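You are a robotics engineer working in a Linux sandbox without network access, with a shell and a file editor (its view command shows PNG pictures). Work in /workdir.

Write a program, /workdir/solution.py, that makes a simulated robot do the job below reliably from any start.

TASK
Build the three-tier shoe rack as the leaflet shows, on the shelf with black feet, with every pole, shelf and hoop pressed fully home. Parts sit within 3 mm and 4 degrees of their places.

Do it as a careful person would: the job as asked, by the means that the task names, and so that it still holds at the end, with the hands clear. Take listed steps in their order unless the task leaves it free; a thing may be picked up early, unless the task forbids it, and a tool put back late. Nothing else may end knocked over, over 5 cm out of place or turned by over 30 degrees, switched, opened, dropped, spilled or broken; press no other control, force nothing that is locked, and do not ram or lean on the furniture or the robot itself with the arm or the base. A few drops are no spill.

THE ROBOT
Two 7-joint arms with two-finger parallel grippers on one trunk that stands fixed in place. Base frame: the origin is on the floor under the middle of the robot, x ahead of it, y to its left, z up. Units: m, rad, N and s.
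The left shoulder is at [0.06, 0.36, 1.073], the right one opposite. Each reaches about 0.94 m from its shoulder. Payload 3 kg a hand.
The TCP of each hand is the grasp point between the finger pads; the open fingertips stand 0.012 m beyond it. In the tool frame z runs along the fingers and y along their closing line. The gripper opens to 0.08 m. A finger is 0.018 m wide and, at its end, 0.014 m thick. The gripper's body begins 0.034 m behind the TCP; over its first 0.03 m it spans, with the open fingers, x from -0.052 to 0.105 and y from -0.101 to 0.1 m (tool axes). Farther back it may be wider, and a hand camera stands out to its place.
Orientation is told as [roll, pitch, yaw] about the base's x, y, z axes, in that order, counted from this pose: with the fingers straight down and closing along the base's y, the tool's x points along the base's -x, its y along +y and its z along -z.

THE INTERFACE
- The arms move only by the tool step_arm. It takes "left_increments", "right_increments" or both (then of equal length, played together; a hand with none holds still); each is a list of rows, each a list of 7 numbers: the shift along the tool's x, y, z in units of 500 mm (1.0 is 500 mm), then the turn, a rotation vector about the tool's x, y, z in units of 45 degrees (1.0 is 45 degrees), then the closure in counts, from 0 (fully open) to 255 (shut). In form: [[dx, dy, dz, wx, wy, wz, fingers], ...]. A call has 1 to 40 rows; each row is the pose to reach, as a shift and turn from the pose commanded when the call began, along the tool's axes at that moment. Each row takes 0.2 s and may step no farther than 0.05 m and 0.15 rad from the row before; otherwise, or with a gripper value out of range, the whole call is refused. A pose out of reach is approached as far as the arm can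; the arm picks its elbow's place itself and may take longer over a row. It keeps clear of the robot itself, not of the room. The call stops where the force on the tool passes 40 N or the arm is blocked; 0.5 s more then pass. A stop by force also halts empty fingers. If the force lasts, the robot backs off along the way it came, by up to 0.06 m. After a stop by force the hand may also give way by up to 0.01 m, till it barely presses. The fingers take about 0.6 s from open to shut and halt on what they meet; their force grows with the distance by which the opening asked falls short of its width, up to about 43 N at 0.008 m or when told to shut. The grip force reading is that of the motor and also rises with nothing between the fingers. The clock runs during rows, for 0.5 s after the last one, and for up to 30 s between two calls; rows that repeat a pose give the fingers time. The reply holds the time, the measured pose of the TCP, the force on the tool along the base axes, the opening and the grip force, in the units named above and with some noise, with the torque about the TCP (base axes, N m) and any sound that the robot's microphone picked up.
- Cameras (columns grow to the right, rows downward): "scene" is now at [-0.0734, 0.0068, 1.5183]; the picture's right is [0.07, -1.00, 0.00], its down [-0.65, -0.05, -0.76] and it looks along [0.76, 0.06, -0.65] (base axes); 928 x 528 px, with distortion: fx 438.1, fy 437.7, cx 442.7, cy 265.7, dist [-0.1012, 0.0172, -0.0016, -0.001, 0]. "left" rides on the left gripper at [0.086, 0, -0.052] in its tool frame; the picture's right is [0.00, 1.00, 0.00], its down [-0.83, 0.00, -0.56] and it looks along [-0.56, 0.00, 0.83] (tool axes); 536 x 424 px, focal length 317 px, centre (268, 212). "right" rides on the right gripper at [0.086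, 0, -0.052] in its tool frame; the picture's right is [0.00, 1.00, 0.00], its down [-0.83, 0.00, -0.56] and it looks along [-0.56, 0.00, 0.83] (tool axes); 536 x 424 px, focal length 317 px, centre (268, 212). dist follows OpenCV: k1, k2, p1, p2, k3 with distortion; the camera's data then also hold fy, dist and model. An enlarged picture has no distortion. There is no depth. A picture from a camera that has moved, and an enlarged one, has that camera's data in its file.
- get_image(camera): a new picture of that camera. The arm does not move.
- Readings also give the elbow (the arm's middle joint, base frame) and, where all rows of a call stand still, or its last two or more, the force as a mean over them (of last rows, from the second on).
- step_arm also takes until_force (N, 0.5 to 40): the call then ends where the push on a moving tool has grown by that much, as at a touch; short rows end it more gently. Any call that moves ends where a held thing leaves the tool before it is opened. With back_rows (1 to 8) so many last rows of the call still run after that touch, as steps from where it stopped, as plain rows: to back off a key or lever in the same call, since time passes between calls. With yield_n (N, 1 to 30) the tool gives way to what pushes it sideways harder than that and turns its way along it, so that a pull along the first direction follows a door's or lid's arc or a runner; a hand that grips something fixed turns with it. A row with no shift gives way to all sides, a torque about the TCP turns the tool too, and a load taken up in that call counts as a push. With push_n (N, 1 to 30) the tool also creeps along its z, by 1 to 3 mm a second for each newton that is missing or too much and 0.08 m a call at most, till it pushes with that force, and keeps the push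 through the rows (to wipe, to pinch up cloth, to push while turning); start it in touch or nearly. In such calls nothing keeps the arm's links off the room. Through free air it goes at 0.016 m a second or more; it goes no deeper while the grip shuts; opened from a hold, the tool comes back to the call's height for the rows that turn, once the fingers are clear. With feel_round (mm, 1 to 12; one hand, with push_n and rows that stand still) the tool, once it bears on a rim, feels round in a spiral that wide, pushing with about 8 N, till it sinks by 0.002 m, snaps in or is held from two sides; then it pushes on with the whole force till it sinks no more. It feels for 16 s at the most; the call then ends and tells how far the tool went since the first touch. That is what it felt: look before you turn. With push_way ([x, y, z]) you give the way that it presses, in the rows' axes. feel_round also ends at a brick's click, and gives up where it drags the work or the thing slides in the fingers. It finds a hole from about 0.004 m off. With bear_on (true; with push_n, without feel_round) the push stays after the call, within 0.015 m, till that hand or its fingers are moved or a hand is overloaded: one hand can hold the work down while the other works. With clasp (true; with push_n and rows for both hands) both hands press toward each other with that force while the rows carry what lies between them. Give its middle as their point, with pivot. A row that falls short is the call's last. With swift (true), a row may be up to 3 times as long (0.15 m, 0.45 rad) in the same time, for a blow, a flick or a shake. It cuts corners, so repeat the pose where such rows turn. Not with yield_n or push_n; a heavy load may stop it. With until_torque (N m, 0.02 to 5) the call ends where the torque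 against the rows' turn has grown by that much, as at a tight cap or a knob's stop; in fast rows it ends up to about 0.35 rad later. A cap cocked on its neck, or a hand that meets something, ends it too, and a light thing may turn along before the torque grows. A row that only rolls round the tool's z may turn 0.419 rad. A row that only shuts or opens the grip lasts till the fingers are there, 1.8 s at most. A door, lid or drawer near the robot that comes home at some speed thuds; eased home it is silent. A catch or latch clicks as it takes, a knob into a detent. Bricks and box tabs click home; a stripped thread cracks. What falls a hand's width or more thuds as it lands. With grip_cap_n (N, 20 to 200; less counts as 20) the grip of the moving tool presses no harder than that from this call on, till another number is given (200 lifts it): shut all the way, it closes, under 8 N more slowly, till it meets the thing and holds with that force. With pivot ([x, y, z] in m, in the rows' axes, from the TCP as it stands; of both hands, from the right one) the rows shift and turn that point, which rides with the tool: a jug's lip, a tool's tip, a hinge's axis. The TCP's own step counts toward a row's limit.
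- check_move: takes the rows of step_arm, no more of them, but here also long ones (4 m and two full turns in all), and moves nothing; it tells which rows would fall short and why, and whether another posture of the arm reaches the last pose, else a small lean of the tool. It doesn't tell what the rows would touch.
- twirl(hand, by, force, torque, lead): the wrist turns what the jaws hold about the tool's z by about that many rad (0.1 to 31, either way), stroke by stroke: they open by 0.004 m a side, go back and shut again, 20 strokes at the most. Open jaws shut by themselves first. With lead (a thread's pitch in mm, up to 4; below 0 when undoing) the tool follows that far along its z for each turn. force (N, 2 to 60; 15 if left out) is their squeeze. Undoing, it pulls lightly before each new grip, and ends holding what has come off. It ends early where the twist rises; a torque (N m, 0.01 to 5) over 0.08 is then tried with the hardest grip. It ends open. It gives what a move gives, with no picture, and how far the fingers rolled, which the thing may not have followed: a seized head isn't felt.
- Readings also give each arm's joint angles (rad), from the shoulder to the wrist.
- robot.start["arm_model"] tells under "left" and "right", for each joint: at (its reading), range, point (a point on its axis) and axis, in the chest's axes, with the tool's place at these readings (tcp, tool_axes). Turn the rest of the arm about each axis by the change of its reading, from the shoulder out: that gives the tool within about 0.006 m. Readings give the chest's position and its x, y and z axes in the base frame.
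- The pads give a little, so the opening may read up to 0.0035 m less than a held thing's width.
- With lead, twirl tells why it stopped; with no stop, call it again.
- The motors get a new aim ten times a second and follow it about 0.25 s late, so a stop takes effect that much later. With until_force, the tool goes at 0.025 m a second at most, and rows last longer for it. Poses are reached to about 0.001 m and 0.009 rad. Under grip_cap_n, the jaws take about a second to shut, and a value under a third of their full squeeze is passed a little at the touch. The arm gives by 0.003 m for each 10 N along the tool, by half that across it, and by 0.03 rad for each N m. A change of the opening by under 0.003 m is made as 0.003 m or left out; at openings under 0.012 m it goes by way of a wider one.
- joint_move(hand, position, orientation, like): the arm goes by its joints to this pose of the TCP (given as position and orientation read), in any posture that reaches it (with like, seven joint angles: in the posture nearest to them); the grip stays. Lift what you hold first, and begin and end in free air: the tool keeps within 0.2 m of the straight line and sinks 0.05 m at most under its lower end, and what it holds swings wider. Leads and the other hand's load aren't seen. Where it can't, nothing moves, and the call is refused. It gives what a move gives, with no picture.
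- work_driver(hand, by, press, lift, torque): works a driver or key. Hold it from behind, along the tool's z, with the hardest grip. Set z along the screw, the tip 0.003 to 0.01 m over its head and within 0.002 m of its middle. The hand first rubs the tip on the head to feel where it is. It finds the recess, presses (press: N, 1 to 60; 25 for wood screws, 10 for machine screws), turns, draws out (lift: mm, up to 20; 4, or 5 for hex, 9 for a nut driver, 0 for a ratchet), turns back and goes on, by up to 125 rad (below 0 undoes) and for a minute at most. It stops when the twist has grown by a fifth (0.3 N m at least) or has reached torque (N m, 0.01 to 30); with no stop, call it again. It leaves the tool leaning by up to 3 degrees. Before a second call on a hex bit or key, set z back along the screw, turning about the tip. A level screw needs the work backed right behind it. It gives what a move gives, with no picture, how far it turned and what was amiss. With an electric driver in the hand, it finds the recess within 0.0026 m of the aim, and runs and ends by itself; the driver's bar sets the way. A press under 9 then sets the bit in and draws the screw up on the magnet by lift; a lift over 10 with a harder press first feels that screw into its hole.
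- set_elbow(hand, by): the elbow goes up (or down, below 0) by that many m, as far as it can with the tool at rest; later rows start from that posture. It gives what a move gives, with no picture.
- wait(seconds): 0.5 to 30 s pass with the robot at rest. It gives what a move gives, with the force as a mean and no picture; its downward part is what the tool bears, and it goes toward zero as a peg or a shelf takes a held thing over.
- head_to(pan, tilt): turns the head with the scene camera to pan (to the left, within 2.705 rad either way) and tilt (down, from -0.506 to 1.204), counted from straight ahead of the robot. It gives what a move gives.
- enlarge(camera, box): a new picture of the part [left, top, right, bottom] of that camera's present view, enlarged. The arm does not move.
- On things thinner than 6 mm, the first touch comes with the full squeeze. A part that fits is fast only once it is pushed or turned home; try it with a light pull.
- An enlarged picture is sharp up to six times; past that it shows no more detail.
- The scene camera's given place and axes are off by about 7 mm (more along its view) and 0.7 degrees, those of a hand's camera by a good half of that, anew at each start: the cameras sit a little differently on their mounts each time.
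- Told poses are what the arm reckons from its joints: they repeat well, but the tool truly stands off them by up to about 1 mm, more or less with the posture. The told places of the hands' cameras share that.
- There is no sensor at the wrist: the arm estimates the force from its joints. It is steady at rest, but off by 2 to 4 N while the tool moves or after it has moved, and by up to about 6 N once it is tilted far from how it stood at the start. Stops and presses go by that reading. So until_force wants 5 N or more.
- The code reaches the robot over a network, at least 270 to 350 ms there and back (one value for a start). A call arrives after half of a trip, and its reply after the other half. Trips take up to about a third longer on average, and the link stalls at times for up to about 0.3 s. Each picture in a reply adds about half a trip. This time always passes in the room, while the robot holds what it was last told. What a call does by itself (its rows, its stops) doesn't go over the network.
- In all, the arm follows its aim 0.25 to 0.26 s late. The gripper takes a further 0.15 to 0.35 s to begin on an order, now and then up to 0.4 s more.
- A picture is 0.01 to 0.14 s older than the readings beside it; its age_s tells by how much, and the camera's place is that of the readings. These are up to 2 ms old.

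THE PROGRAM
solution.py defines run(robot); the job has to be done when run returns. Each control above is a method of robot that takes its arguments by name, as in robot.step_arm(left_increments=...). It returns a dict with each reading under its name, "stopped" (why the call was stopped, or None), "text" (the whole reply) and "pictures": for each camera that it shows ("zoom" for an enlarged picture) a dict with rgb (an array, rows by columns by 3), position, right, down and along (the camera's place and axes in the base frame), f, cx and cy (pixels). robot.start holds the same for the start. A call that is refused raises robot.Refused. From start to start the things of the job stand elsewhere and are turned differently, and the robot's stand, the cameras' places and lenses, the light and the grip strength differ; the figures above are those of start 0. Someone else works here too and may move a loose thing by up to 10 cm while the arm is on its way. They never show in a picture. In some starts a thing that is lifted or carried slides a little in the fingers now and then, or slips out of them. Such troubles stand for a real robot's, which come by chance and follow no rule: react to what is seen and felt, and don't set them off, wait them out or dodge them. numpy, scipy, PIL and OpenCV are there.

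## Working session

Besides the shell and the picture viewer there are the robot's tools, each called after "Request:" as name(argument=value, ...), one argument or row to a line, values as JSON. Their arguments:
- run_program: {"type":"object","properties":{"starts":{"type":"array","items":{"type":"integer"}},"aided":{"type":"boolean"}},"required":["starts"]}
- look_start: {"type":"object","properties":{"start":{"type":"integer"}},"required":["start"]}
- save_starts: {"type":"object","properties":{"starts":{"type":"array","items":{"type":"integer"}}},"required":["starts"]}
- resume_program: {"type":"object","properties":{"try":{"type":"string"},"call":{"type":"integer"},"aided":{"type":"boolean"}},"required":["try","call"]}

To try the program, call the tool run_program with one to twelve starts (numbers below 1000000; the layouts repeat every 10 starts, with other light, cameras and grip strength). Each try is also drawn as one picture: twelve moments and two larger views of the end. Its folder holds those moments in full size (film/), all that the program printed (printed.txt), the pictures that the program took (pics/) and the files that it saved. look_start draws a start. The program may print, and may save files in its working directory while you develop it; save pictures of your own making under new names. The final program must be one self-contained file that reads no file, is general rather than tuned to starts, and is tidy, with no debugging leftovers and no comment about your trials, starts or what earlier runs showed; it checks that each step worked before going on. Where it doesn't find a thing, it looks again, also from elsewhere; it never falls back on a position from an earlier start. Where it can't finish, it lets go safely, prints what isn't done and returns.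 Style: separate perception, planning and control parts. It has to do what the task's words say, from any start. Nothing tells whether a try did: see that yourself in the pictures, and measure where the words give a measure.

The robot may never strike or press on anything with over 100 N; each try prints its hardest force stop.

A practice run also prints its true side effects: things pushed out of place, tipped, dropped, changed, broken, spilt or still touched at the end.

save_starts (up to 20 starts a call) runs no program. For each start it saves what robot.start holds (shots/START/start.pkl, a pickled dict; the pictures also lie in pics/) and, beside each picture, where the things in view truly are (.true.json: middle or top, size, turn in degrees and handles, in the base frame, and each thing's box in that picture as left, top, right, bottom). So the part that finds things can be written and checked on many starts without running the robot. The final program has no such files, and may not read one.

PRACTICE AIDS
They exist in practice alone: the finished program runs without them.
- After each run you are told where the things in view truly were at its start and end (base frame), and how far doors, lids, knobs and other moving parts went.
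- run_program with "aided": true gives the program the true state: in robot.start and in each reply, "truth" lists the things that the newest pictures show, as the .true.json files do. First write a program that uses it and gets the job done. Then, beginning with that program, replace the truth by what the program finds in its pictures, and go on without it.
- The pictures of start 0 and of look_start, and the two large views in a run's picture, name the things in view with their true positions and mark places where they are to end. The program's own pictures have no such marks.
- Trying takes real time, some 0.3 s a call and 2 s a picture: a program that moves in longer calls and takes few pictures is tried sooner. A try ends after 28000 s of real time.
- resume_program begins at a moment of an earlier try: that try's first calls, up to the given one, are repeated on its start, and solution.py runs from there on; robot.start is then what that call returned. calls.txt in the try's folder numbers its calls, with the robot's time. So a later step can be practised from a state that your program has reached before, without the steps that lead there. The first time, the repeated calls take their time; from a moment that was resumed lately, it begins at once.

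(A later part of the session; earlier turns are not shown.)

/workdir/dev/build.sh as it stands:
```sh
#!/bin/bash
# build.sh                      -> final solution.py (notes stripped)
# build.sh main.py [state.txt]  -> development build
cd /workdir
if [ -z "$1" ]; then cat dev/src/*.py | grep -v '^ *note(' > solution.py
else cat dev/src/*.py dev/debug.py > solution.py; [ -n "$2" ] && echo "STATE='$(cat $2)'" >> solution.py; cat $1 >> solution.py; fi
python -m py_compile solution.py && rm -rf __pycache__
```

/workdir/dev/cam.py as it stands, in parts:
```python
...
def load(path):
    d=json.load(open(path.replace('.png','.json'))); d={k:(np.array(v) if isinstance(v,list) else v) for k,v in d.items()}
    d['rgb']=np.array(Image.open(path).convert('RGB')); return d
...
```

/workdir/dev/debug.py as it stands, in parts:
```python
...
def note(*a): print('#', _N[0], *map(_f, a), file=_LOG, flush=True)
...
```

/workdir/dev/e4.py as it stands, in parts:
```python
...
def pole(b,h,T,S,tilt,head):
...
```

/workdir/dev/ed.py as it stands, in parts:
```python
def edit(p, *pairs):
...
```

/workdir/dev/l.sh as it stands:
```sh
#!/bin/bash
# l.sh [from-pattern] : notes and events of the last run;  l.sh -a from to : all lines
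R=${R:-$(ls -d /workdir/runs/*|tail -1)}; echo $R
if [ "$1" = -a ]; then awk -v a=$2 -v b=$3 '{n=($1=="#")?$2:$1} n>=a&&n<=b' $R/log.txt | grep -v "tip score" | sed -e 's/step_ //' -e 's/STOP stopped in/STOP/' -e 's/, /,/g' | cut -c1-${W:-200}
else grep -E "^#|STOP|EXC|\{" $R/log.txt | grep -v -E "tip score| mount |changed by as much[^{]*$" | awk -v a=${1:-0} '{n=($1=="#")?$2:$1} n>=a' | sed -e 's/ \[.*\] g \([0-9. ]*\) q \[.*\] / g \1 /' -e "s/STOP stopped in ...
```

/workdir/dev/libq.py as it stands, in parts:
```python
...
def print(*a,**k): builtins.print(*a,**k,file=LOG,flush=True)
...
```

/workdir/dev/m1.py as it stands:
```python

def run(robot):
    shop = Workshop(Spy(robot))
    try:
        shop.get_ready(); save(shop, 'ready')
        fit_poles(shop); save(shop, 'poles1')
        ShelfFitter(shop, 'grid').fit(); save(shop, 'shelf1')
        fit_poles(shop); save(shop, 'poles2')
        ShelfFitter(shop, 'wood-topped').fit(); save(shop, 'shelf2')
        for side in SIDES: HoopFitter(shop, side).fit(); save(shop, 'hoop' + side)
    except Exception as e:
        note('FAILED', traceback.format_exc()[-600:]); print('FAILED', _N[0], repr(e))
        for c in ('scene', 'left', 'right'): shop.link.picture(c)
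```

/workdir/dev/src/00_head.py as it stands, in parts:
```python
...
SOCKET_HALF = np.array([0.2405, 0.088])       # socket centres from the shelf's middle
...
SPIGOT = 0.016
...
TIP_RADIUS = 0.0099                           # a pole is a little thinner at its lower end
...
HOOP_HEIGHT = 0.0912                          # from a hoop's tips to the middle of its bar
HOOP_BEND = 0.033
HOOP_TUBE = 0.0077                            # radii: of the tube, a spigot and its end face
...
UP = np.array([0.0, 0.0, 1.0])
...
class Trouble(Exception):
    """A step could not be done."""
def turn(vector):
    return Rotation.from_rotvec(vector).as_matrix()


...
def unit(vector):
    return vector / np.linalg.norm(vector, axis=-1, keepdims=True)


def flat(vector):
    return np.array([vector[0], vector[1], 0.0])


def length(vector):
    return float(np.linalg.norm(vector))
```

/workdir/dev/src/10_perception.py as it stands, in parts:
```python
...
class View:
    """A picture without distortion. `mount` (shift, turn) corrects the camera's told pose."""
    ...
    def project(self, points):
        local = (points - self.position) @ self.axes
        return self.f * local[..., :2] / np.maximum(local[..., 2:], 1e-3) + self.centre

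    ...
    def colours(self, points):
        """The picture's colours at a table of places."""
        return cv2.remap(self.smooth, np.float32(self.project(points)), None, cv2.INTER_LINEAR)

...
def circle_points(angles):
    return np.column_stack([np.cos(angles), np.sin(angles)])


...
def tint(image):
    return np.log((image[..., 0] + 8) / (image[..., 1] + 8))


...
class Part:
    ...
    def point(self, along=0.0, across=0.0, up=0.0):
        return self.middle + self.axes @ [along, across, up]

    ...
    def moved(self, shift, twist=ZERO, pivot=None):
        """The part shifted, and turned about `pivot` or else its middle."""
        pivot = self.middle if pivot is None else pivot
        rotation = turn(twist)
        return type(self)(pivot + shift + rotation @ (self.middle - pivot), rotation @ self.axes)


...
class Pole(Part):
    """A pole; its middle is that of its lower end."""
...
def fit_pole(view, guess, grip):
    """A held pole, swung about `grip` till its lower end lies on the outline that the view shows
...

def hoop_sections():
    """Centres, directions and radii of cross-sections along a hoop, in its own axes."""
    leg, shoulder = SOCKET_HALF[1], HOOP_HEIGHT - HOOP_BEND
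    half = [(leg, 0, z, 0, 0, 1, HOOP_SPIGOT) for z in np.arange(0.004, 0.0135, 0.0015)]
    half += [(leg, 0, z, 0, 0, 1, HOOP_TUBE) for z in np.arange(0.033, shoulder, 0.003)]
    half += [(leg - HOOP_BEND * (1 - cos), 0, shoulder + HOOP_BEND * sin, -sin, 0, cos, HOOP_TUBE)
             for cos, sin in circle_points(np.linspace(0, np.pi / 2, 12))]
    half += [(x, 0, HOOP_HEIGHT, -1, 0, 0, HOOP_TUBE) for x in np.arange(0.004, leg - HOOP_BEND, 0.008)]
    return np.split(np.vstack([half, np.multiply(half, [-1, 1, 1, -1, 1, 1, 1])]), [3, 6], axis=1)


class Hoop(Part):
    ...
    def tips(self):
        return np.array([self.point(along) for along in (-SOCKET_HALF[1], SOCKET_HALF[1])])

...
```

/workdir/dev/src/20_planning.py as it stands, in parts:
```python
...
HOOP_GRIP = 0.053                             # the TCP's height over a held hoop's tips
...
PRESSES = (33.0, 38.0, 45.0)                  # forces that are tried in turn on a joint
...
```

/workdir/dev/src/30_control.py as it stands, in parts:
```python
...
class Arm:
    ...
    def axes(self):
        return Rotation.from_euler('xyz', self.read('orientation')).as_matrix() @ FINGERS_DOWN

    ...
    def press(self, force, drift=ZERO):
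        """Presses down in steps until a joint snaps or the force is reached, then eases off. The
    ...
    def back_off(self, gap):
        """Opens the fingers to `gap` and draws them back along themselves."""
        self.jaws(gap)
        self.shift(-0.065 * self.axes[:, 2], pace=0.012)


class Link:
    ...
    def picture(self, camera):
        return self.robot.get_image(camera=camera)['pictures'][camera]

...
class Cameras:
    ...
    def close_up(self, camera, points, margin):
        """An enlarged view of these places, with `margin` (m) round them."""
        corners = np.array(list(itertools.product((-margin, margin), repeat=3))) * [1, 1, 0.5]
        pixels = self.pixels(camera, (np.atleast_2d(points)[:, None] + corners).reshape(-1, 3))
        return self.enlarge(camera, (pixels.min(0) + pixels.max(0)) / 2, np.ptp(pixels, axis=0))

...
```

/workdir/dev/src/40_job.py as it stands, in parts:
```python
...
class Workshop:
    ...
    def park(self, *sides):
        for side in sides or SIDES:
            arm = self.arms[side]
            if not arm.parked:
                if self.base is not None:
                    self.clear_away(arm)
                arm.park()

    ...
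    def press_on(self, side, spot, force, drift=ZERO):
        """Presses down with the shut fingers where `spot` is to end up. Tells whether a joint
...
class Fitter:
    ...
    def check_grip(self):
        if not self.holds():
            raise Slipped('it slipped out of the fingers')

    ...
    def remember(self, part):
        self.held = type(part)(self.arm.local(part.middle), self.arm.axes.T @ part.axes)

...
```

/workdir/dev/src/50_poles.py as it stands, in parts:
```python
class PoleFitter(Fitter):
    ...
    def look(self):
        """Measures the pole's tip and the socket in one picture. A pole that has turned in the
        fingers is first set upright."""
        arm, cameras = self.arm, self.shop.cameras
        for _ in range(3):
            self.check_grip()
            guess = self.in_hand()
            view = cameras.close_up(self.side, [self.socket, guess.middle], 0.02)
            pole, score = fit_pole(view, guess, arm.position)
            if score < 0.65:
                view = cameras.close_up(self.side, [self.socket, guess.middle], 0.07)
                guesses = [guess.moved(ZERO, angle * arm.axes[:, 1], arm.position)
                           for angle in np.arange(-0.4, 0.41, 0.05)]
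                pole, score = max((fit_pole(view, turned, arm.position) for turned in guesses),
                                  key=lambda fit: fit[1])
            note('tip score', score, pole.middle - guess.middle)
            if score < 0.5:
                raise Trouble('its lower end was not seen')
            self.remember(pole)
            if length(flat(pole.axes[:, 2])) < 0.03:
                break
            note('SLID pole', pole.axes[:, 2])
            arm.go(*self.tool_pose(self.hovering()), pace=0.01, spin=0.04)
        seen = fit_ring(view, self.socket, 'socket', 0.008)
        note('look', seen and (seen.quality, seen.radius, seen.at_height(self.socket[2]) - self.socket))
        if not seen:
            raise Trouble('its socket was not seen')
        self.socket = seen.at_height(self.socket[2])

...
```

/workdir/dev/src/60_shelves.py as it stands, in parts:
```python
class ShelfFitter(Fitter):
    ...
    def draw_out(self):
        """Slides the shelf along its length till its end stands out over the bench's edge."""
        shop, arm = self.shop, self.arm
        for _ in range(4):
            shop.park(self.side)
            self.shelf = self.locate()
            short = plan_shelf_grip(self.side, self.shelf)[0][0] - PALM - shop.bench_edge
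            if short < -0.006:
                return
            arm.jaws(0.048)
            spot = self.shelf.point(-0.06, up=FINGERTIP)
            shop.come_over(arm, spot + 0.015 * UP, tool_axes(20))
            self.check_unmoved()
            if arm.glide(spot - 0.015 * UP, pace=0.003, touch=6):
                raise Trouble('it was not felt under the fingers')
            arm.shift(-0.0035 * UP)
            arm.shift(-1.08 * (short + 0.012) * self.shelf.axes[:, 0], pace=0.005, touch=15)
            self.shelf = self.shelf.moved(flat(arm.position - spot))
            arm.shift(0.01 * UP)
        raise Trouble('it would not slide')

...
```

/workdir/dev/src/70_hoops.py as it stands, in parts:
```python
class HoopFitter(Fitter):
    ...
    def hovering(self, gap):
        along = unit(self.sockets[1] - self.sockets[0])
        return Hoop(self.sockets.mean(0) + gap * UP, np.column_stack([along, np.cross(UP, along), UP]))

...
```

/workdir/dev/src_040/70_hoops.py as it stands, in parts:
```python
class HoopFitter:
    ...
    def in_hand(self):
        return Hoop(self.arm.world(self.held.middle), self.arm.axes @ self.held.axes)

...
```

```bash
cd /workdir; sed -n '/def press_home/,$p' dev/src_040/70_hoops.py; for s in 1 2 3 7 8 9 10 11; do echo "== $s"; R=runs/040_start$s dev/l.sh | grep -E "TRUE hoop|press|heard" | tail -14 | cut -c1-100 | grep -v TRUE | tr '\n' '|' | sed -e 's/  */ /g' | cut -c1-700; echo; done; R=runs/044_start4 dev/l.sh -a 891 912 | cut -c1-170
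```

```text
    def press_home(self):
        shop, arm = self.shop, self.arm
        note('press', arm.press(25), self.in_hand().tips() - self.sockets)
        self.look()
        arm.jaws(0.036)
        arm.shift(-0.07 * arm.axes[:, 2], pace=0.012)
        shop.park(self.other)
        home = self.hovering(-SPIGOT)
        shop.hoops.append(home)
        for way in (1, -1):
            shop.press_on(self.side, home.point(way * (SOCKET_HALF[1] - HOOP_BEND), up=HOOP_HEIGHT + HOOP_TUBE))
        shop.park()
== 1
# 444 press_on False 0.0027|# 459 press_on False 0.0019|# 474 press_on False 0.0017|# 488 press_on False 0.0019|# 529 press (False 1.1986) [[ 0.0027 0.0004 -0.0159]|544 step_ l 872.1 g 0.0 31.6 {'heard': 'snap'}|# 545 press_on True -0.0012|# 558 press_on False -0.0019|# 594 press (False 1.1993) [[ 0.0004 0.0001 -0.0151]|609 step_ r 977.1 g 0.0 31.7 {'heard': 'snap'}|# 610 press_on True -0.0016|# 623 press_on False -0.0023|

== 2
# 444 press_on False 0.0024|# 458 press_on False 0.0016|# 473 press_on False 0.0009|# 489 press_on False 0.0008|# 529 press (False 1.1981) [[ 0.0003 -0.0003 -0.0164]|542 step_ l 879.1 g 0.0 34.7 {'heard': 'snap'}|# 543 press_on True -0.0032|# 558 press_on False -0.0040|# 592 press (False 1.1999) [[ 0.0005 -0.0003 -0.016 ]|605 step_ r 981.1 g 0.0 32.1 {'heard': 'snap'}|# 606 press_on True -0.0000|# 620 press_on False -0.0012|

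== 3
# 459 press_on False 0.0019|# 472 press_on False 0.0016|# 488 press_on False 0.0018|# 502 press_on False 0.0024|# 540 press (False 1.1981) [[ 0.0003 0.0005 -0.0161]|553 step_ l 923.3 g 0.0 34.5 {'heard': 'snap'}|# 554 press_on True -0.0012|# 567 press_on False -0.0031|# 603 press (False 1.2011) [[ 0.0007 -0.0004 -0.0176]|618 step_ r 1031.8 g 0.0 34.5 {'heard': 'snap'}|# 619 press_on True -0.0020|# 631 press_on False -0.0024|

== 7
# 459 press_on False 0.0018|# 472 press_on False 0.0015|# 490 press_on False 0.0010|# 504 press_on False 0.0011|# 543 press (False 1.1988) [[ 0.001 0.0005 -0.0168]|556 step_ l 961.6 g 0.0 26.9 {'heard': 'snap'}|# 557 press_on True -0.0010|# 570 press_on False -0.0023|# 604 press (False 1.2007) [[ 0.001 -0.0001 -0.0171]|618 step_ r 1070.8 g 0.0 26.8 {'heard': 'snap'}|# 619 press_on True -0.0022|# 633 press_on False -0.0030|

== 8
# 459 press_on False 0.0019|# 473 press_on False 0.0013|# 490 press_on False 0.0013|# 504 press_on False 0.0015|# 546 press (False 1.1977) [[ 0.0012 0.0005 -0.0172]|560 step_ l 935.7 g 0.0 36.8 {'heard': 'snap'}|# 561 press_on True -0.0013|# 574 press_on False -0.0022|# 609 press (False 1.1996) [[ 0.0003 -0.0002 -0.0165]|624 step_ r 1043.8 g 0.0 36.2 {'heard': 'snap'}|# 625 press_on True -0.0006|# 638 press_on False -0.0015|

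== 9
# 456 press_on False 0.0019|# 469 press_on False 0.0013|# 484 press_on False 0.0016|# 499 press_on False 0.0019|# 542 press (False 1.1987) [[ 0.0011 0.0012 -0.0169]|555 step_ l 941.4 g 0.0 32.3 {'heard': 'snap'}|# 556 press_on True -0.0009|# 571 press_on False -0.0018|# 608 press (False 1.2008) [[ 0.001 -0.0001 -0.0155]|624 step_ r 1055.1 g 0.0 32.4 {'heard': 'snap'}|# 625 press_on True -0.0023|# 639 press_on False -0.0027|

== 10
# 458 press_on False 0.0022|# 471 press_on False 0.0027|# 487 press_on False 0.0015|# 501 press_on False 0.0020|# 540 press (False 1.1979) [[ 0.0011 0.0003 -0.0156]|555 step_ l 968.1 g 0.0 28.7 {'heard': 'snap'}|# 556 press_on True -0.0025|# 570 press_on False -0.0032|# 607 press (False 1.1996) [[ 0.0006 -0.0011 -0.0175]|620 step_ r 1080.3 g 0.0 29.0 {'heard': 'snap'}|# 621 press_on True -0.0015|# 634 press_on False -0.0023|

== 11
# 433 press_on False 0.0015|# 446 press_on False 0.0009|# 461 press_on False 0.0023|# 475 press_on False 0.0024|# 520 press (False 1.1983) [[ 0.0009 -0.0003 -0.0157]|535 step_ l 886.4 g 0.0 39.7 {'heard': 'snap'}|# 536 press_on True -0.0016|# 550 press_on False -0.0022|# 585 press (False 1.1998) [[ 0.0003 0.0006 -0.0166]|600 step_ r 993.3 g 0.0 40.3 {'heard': 'snap'}|# 601 press_on True -0.0018|# 614 press_on False -0.0025|

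runs/044_start4
# 891 look 0.8125 ((0.1000 -0.3000 -7.6000) (0.1000 -0.5000 -4.8000)) [ -9.5 -16.1  -5.5]
892 l 1513.2 [0.6755,0.212,1.2038] [-0.014,-0.868,-0.902] F [-2.6,0.3,9.8] M [0.02,-0.3,0.05] g 0.0148 45.9 q [-0.79,-0.1,0.9,2.01,1.03,0.78,-1.4]  
893 l 1514.7 [0.6743,0.2114,1.2016] [-0.007,-0.862,-0.906] F [-0.5,-0.6,17.0] M [-0.04,-0.35,0.04] g 0.0148 45.9 q [-0.79,-0.1,0.9,2.02,1.02,0.78,-1.39]  
894 l 1516.2 [0.6728,0.212,1.1993] [-0.016,-0.867,-0.901] F [-0.4,0.2,22.2] M [0.05,-0.31,-0.07] g 0.0148 46.1 q [-0.78,-0.1,0.89,2.03,1.04,0.78,-1.41]  
895 l 1517.4 [0.6723,0.2119,1.1987] [-0.015,-0.864,-0.899] F [-0.4,0.0,28.3] M [0.07,-0.35,-0.06] g 0.0148 46.2 q [-0.78,-0.1,0.89,2.03,1.03,0.78,-1.4]  
896 l 1518.5 [0.672,0.2119,1.1985] [-0.021,-0.864,-0.895] F [-0.1,-0.3,31.5] M [0.15,-0.37,-0.03] g 0.0151 46.0 q [-0.78,-0.1,0.89,2.03,1.04,0.78,-1.4]  
897 l 1519.9 [0.6726,0.2119,1.1986] [-0.021,-0.859,-0.899] F [-2.1,-0.1,7.5] M [0.05,0.0,0.06] g 0.0151 45.8 q [-0.78,-0.1,0.89,2.03,1.03,0.78,-1.4]  
# 897 press False [[-0.0023  0.0001 -0.0161]
898 l 1521.8 [0.6726,0.2118,1.1987] [-0.017,-0.859,-0.901] F [-2.0,0.1,3.1] M [0.01,0.22,0.07] g 0.0359 0.0 q [-0.78,-0.1,0.89,2.03,1.03,0.78,-1.4]  
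899 l 1523.9 [0.6426,0.2505,1.2396] [-0.028,-0.853,-0.894] F [-0.2,-1.0,2.1] M [0.01,0.38,0.03] g 0.0359 0.0 q [-0.79,-0.26,0.75,2.05,1.07,0.99,-1.41]  
900 joint r 1527.5 [0.3797,-0.4699,1.2493] [0.002,-0.26,-0.005] F [0.7,-1.7,-0.9] M [0.16,0.08,0.25] g 0.0 32.8 q [-0.21,-0.85,-0.11,2.41,-0.01,1.33,-0.29]  
901 l 1529.2 [0.6428,0.2506,1.2397] [-0.028,-0.852,-0.893] F [-0.8,-1.1,2.1] M [0.16,0.27,0.02] g 0.0 35.5 q [-0.79,-0.26,0.76,2.04,1.07,0.99,-1.41]  
902 l 1530.6 [0.6429,0.2511,1.3073] [-0.028,-0.852,-0.892] F [-1.2,-0.7,2.5] M [0.21,0.31,0.08] g 0.0 35.1 q [-0.79,-0.26,0.71,1.9,1.0,1.1,-1.28]  
903 joint l 1534.0 [0.8181,0.2099,1.3053] [0.003,0.52,3.046] F [-0.3,-0.4,2.7] M [-0.02,0.26,-0.04] g 0.0 35.4 q [0.15,0.5,0.09,0.95,-0.11,1.18,-3.0]  
904 l 1535.0 [0.8168,0.2102,1.2913] [-0.007,0.529,3.042] F [-1.2,-1.6,2.8] M [-0.11,0.19,0.04] g 0.0 35.2 q [0.15,0.46,0.09,1.05,-0.12,1.11,-3.0]  
905 l 1536.0 [0.818,0.2095,1.2818] [0.007,0.52,3.047] F [-0.9,-0.9,2.3] M [-0.09,0.07,0.02] g 0.0 35.4 q [0.15,0.46,0.09,1.07,-0.11,1.09,-3.0]  
906 l 1539.3 [0.8174,0.2093,1.2673] [0.007,0.527,3.048] F [0.7,0.8,2.4] M [-0.11,0.23,-0.06] g 0.0 35.1 q [0.14,0.43,0.09,1.15,-0.11,1.03,-2.99] STOP row 12 (left hand): 
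907 l 1540.7 [0.8183,0.2093,1.2651] [0.007,0.524,3.047] F [2.2,0.5,7.0] M [-0.12,0.29,-0.15] g 0.0 35.9 q [0.14,0.44,0.09,1.15,-0.11,1.03,-2.99]  
908 l 1542.2 [0.8178,0.2091,1.2635] [0.007,0.529,3.047] F [2.7,0.7,11.4] M [-0.15,0.24,-0.19] g 0.0 36.3 q [0.14,0.43,0.09,1.17,-0.11,1.02,-2.99]  
909 l 1543.6 [0.819,0.2089,1.2624] [0.008,0.531,3.047] F [-0.5,1.0,15.6] M [-0.15,0.19,-0.25] g 0.0 35.7 q [0.14,0.44,0.09,1.16,-0.11,1.02,-2.99]  
910 l 1545.0 [0.8212,0.2094,1.2589] [0.009,0.534,3.047] F [1.9,-0.1,18.6] M [-0.03,0.37,0.03] g 0.0 35.5 q [0.14,0.44,0.09,1.17,-0.11,1.0,-2.99]  {'heard': 'snap'}
911 l 1546.5 [0.8238,0.209,1.2594] [0.007,0.52,3.047] F [-2.1,0.2,4.1] M [-0.01,0.23,-0.04] g 0.0 35.6 q [0.14,0.46,0.1,1.13,-0.11,1.04,-3.0]  
# 911 press_on True -0.0015
912 l 1547.5 [0.8243,0.2092,1.2781] [0.007,0.519,3.047] F [-0.2,-0.9,2.2] M [-0.01,0.4,-0.07] g 0.0 35.6 q [0.14,0.49,0.1,1.04,-0.11,1.1,-3.0]  
```

```bash
cd /workdir/dev; cat > /tmp/e.py <<'EOF'
from ed import edit
edit('70_hoops.py', (("    def press_home(self):", "        shop.park()\n"), '''    def press_bend(self, way, force, rocking=False):
        """Presses on the far (1) or the near (-1) bend."""
        home, top = self.hovering(-SPIGOT), HOOP_HEIGHT + HOOP_TUBE
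        spot = home.point(way * (SOCKET_HALF[1] - HOOP_BEND - 0.004), up=top)
        drift = rocking * way * top / (2 * SOCKET_HALF[1] - HOOP_BEND) * home.axes[:, 0]
        return self.shop.press_on(self.side, spot, force, drift)

    def press_home(self):
        """The near leg goes in by the grip, the far one under the fingertips. The hoop rocks as
        they do, and the hand goes along so as not to drag the rack. It snaps with both legs in;
        a last press on each bend seats it and measures its height."""
        shop, arm = self.shop, self.arm
        shop.hoops[self.side] = home = self.hovering(-SPIGOT)
        snapped, _ = arm.press(25, -HOOP_GRIP / (2 * SOCKET_HALF[1]) * home.axes[:, 0])
        note('press', snapped, self.in_hand().tips() - self.sockets)
        arm.back_off(self.OPEN)
        shop.park(self.other)
        snapped = snapped or any(self.press_bend(way, force, rocking=True)[0]
                                 for force, way in itertools.product(PRESSES, (1, -1)))
        proud = max(self.press_bend(way, PRESSES[0])[1] for way in (-1, 1))
        if proud > (0.002 if snapped else 0.0):
            raise Trouble(f'the {self.name} did not go fully home')
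'''))
EOF
cat ed.py; PYTHONPATH=. python /tmp/e.py; tail -32 src/70_hoops.py
```

```text
def edit(p, *pairs):
    p='/workdir/dev/src/'+p; s=open(p).read()
    for a,b in pairs:
        if isinstance(a,tuple):
            i=s.index(a[0]); j=s.index(a[1],i) if a[1] else len(s); s=s[:i]+b+s[j:]
        else:
            assert s.count(a)==1,(p,a,s.count(a)); s=s.replace(a,b)
    open(p,'w').write(s)
            for gap, pace in ((0.004, 0.002), (-0.008, 0.0012)):
                arm.shift(self.hovering(gap).middle + aim - self.in_hand().middle, pace=pace, touch=9)
            if self.look()[:, 2].max() < -0.003:
                return
            note('RETRY engage')
        raise Trouble('its legs did not find their sockets')

    def press_bend(self, way, force, rocking=False):
        """Presses on the far (1) or the near (-1) bend."""
        home, top = self.hovering(-SPIGOT), HOOP_HEIGHT + HOOP_TUBE
        spot = home.point(way * (SOCKET_HALF[1] - HOOP_BEND - 0.004), up=top)
        drift = rocking * way * top / (2 * SOCKET_HALF[1] - HOOP_BEND) * home.axes[:, 0]
        return self.shop.press_on(self.side, spot, force, drift)

    def press_home(self):
        """The near leg goes in by the grip, the far one under the fingertips. The hoop rocks as
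        they do, and the hand goes along so as not to drag the rack. It snaps with both legs in;
        a last press on each bend seats it and measures its height."""
        shop, arm = self.shop, self.arm
        shop.hoops[self.side] = home = self.hovering(-SPIGOT)
        snapped, _ = arm.press(25, -HOOP_GRIP / (2 * SOCKET_HALF[1]) * home.axes[:, 0])
        note('press', snapped, self.in_hand().tips() - self.sockets)
        arm.back_off(self.OPEN)
        shop.park(self.other)
        snapped = snapped or any(self.press_bend(way, force, rocking=True)[0]
                                 for force, way in itertools.product(PRESSES, (1, -1)))
        proud = max(self.press_bend(way, PRESSES[0])[1] for way in (-1, 1))
        if proud > (0.002 if snapped else 0.0):
            raise Trouble(f'the {self.name} did not go fully home')
        shop.park()
```

```bash
cd /workdir/dev; cat off.py | head -30; cat > ax.py <<'EOF'
import sys, glob, pickle
from off import *
for f in sorted(sum((glob.glob(f'/workdir/runs/{r}*/look_*.pkl') for r in sys.argv[1:]), [])):
    d = pickle.load(open(f, 'rb')); v = View(d['views'][0], np.zeros(6)); pole = Pole(*d['pole']); grip = d['grip']
    out = []
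    for s in np.arange(-0.016, 0.0161, 0.004):
        ray = pole.middle - v.position
        tip = pole.middle + ray * (s / -ray[2])
        up = unit(grip - tip) if False else unit(pole.top - tip)
        g = Pole(tip, turn(np.cross(UP, up)))
        out.append(fit_pole(v, g, grip)[1])
    print(f[-28:], d['name'], d['tier'], np.round(out, 2))
EOF
python ax.py 044
```

```text
import sys,glob,json,time; sys.path.insert(0,'/workdir/dev'); import cam
for f in sorted(glob.glob('/workdir/dev/src/[0-2]*.py')): exec(compile(open(f).read(),f,'exec'))
np.set_printoptions(precision=4,suppress=True,linewidth=200)
def V(f,mount=np.zeros(6)): return View(cam.load(f),mount)

import re
def note(*a): print(*a)
def mounts(run):
    m=[np.array([float(x) for x in re.search(r'\[(.*?)\]',l).group(1).split()]) for l in open(f'/workdir/runs/{run}/log.txt') if ' mount ' in l]
    return {'l':m[-4],'r':m[-2],'s':m[-1]}
runs/044_start4/look_471.pkl far left pole 2 [0.84 0.83 0.83 0.86 0.9  0.93 0.92 0.9  0.88]
runs/044_start4/look_532.pkl near left pole 2 [0.91 0.99 1.07 1.11 1.1  1.08 1.03 0.98 0.93]
runs/044_start4/look_597.pkl far right pole 2 [0.84 0.83 0.85 0.88 0.9  0.9  0.93 0.92 0.93]
runs/044_start4/look_629.pkl near right pole 2 [0.84 0.88 0.9  1.   1.05 1.07 1.05 0.98 0.92]
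```

```bash
cd /workdir/dev; cat > ax2.py <<'EOF'
import sys, glob, pickle
from off import *
ims=[]
for f in sorted(sum((glob.glob(f'/workdir/runs/{r}*/look_*.pkl') for r in sys.argv[1:]), []))[:8]:
    d = pickle.load(open(f, 'rb')); pole = Pole(*d['pole'])
    v = View(d['views'][1], np.zeros(6)); im = d['views'][1]['rgb'].copy()
    for p in (pole.middle, d['socket']):
        x, y = v.project(p); cv2.circle(im, (int(x), int(y)), 3, (0, 255, 0), -1)
    x, y = v.project((pole.middle + d['socket']) / 2).astype(int)
    x = np.clip(x, 150, im.shape[1]-150); y = np.clip(y, 200, im.shape[0]-200)
    ims.append(im[y-200:y+200, x-150:x+150])
cv2.imwrite('/tmp/a.png', np.hstack(ims)[..., ::-1])
EOF
python ax2.py 044
```

```text
(no output)
```

View /tmp/a.png

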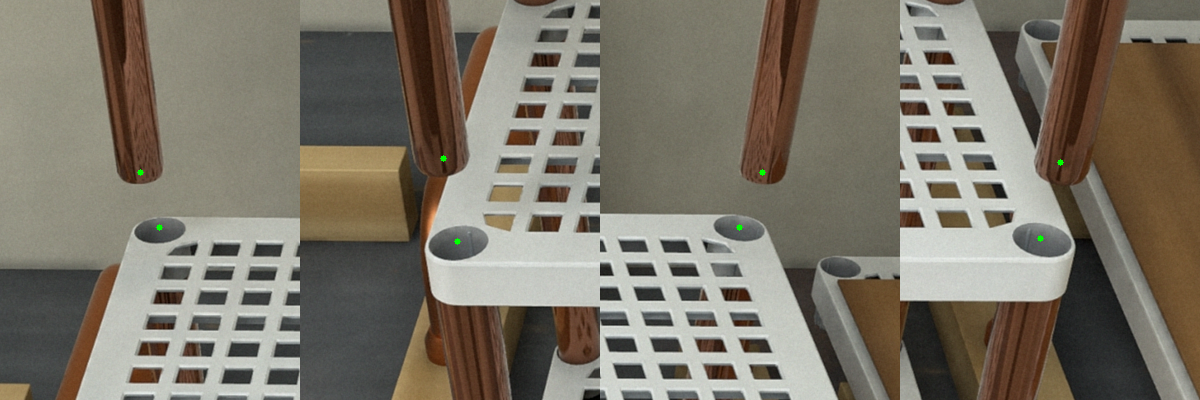

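```bash
cd /workdir/dev; cat > /tmp/e.py <<'EOF'
from ed import edit
edit('10_perception.py', ("def hoop_sections():", '''def pole_drop(view, pole, eye):
    """How much lower a held pole's end shows in this view, given its bearing from `eye`."""
    toward, ray = view.position - pole.middle, pole.middle - eye
    spokes = circle_points(np.arctan2(toward[1], toward[0]) + np.linspace(-1.0, 1.0, 15))
    drops = np.arange(-0.015, 0.028, 0.0005)
    rims = (pole.middle + TIP_RADIUS * np.column_stack([spokes, np.zeros(15)])
            + np.outer(drops, ray / -ray[2])[:, None])
    body, inner, outer = (view.colours(rims + rise * UP) for rise in (0.004, 0.001, -0.001))
    edges = np.linalg.norm(inner - outer, axis=-1)
    scores = np.median(edges / (edges + 15) * np.clip((tint(body) - tint(outer)) / 0.15, 0, 1), axis=1)
    note('drop', drops[scores.argmax()], scores.max(), scores[np.abs(drops - drops[scores.argmax()]) > 0.003].max())
    return drops[scores.argmax()] if scores.max() > 0.4 else 0.0


def hoop_sections():'''))
edit('50_poles.py', ('''        """Measures the pole's tip and the socket in one picture. A pole that has turned in the
        fingers is first set upright."""''', '''        """Measures the pole's tip and the socket in one picture; the head camera checks the tip's
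        height. A pole that has slid in the fingers is first brought back over the socket."""'''),
("for _ in range(3):\n            self.check_grip()", "for _ in range(4):\n            self.check_grip()"),
('''            self.remember(pole)
            if length(flat(pole.axes[:, 2])) < 0.03:
                break
            note('SLID pole', pole.axes[:, 2])
''', '''            drop = pole_drop(cameras.close_up('scene', pole.middle, 0.04), pole, view.position)
            slid = abs(drop) > 0.003
            self.remember(pole.moved(-drop * slid * pole.axes[:, 2]))
            if not slid and length(flat(pole.axes[:, 2])) < 0.03:
                break
            note('SLID pole', drop, pole.axes[:, 2])
'''))
EOF
PYTHONPATH=. python /tmp/e.py; cat > ax.py <<'EOF'
import sys, glob, pickle
from off import *
for f in sorted(sum((glob.glob(f'/workdir/runs/{r}*/look_*.pkl') for r in sys.argv[1:]), [])):
    d = pickle.load(open(f, 'rb')); v, s = (View(p, np.zeros(6)) for p in d['views']); pole = Pole(*d['pole']); grip = d['grip']
    print(f[-28:], d['name'], d['tier'], end=' '); pole_drop(s, pole, v.position)
EOF
python ax.py 044
```

```text
runs/044_start4/look_471.pkl far left pole 2 drop -0.0004999999999999866 0.88109016 0.15175755
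runs/044_start4/look_532.pkl near left pole 2 drop 0.0015000000000000152 0.73688245 0.54626656
runs/044_start4/look_597.pkl far right pole 2 drop -0.0004999999999999866 0.7842965 0.1618873
runs/044_start4/look_629.pkl near right pole 2 drop 0.004000000000000017 0.7791543 0.3105109
```

```bash
cd /workdir/dev; sed -i 's/drops = np.arange(-0.015, 0.028, 0.0005)/drops = np.arange(-0.024, 0.0241, 0.0005)/' src/10_perception.py; python ax.py 044; cat ../runs/040_*/log.txt | grep -E '^# [0-9]+ enter' | awk '{printf "%.1f\n", $4*1000}' | sort -n | tr '\n' ' '; cat m3.py | head -60
```

```text
runs/044_start4/look_471.pkl far left pole 2 drop -0.0004999999999999796 0.88109016 0.15175755
runs/044_start4/look_532.pkl near left pole 2 drop 0.0015000000000000221 0.73688245 0.54626656
runs/044_start4/look_597.pkl far right pole 2 drop -0.0004999999999999796 0.7842965 0.1618873
runs/044_start4/look_629.pkl near right pole 2 drop 0.004000000000000024 0.7791543 0.3105109
-0.5 0.2 0.3 0.6 0.7 0.8 1.0 1.6 5.2 5.3 5.4 5.5 5.7 5.8 5.9 6.1 6.2 6.2 6.2 6.2 6.2 6.2 6.3 6.4 6.5 6.5 6.5 6.5 6.5 6.5 6.6 6.6 6.6 6.8 6.8 6.8 6.9 6.9 7.1 7.1 7.2 7.3 7.3 7.3 7.4 7.5 7.5 7.6 7.6 7.8 7.8 7.8 7.9 7.9 7.9 7.9 7.9 7.9 8.0 8.0 8.1 8.1 8.3 8.4 8.4 8.7 8.7 8.8 8.9 8.9 8.9 9.8 # the job, with troubles put into the program's own beliefs
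def once(f, name, before=None, after=None):
    orig = getattr(f, name); done = []
    def g(*a, **k):
        first = not done; done.append(1)
        if first and before: before(f)
        r = orig(*a, **k)
        if first and after: after(f)
        return r
    setattr(f, name, g); return f
def slide(angle, down, yaw=0.0):
    def h(f):
        part = f.in_hand(); f.arm.shift(0.03 * UP); part = f.in_hand()
        f.arm.shift(ZERO, angle * f.arm.axes[:, 1] + yaw * UP); f.remember(part.moved(down * UP)); note('INJECT slide', angle, down)
    return h
def shift_rack(d):
    def h(f):
        f.shop.base = f.shop.base.moved(np.array(d)); f.shop.poles = {k: t + d for k, t in f.shop.poles.items()}; note('INJECT rack', d)
    return h
def shift_loose(f): f.shop.loose_poles = [t + [0.025, 0, 0] for t in f.shop.loose_poles]; note('INJECT loose')
def fail(f): note('INJECT fail'); raise Trouble('injected')
def shift_shelf(f): f.shelf = f.shelf.moved(np.array([-0.01, 0.03, 0])); note('INJECT shelf')
def run(robot):
    shop = restore(Spy(robot), STATE) if 'STATE' in globals() else Workshop(Spy(robot))
    try:
      if shop.base is None:
        shop.get_ready(); save(shop, 'ready')
        once(PoleFitter(shop, 'left', True), 'carry', slide(0.12, 0.008)).fit()
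        once(PoleFitter(shop, 'left', False), 'take', shift_rack([-0.04, 0, 0])).fit(); shop.park()
        once(PoleFitter(shop, 'right', True), 'take', shift_loose).fit()
        once(PoleFitter(shop, 'right', False), 'carry', slide(-0.2, 0.0)).fit(); shop.park(); save(shop, 'poles1')
      if shop.tiers == 1:
        once(once(ShelfFitter(shop, 'grid'), 'check_unmoved', shift_shelf), 'engage', None, fail).fit(); save(shop, 'shelf1')
      if shop.loose_poles:
        once(PoleFitter(shop, 'left', True), 'carry', slide(-0.07, 0.0)).fit()
        once(PoleFitter(shop, 'left', False), 'engage', fail).fit(); shop.park()
        once(PoleFitter(shop, 'right', True), 'take', shift_rack([-0.03, 0.02, 0])).fit()
        once(PoleFitter(shop, 'right', False), 'carry', slide(0.0, 0.004)).fit(); shop.park(); save(shop, 'poles2')
      if shop.tiers == 2:
        once(ShelfFitter(shop, 'wood-topped'), 'engage', fail).fit(); save(shop, 'shelf2')
      if True:
        once(HoopFitter(shop, 'left'), 'engage', slide(0.2, 0.005)).fit(); save(shop, 'hoopleft')
        once(HoopFitter(shop, 'right'), 'engage', None, fail).fit(); save(shop, 'hoopright')
    except Exception as e:
        note('FAILED', traceback.format_exc()[-600:]); print('FAILED', _N[0], repr(e))
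        for c in ('scene', 'left', 'right'): shop.link.picture(c)
```

```bash
cd /workdir; dev/build.sh dev/m1.py
```

```text
(no output)
```

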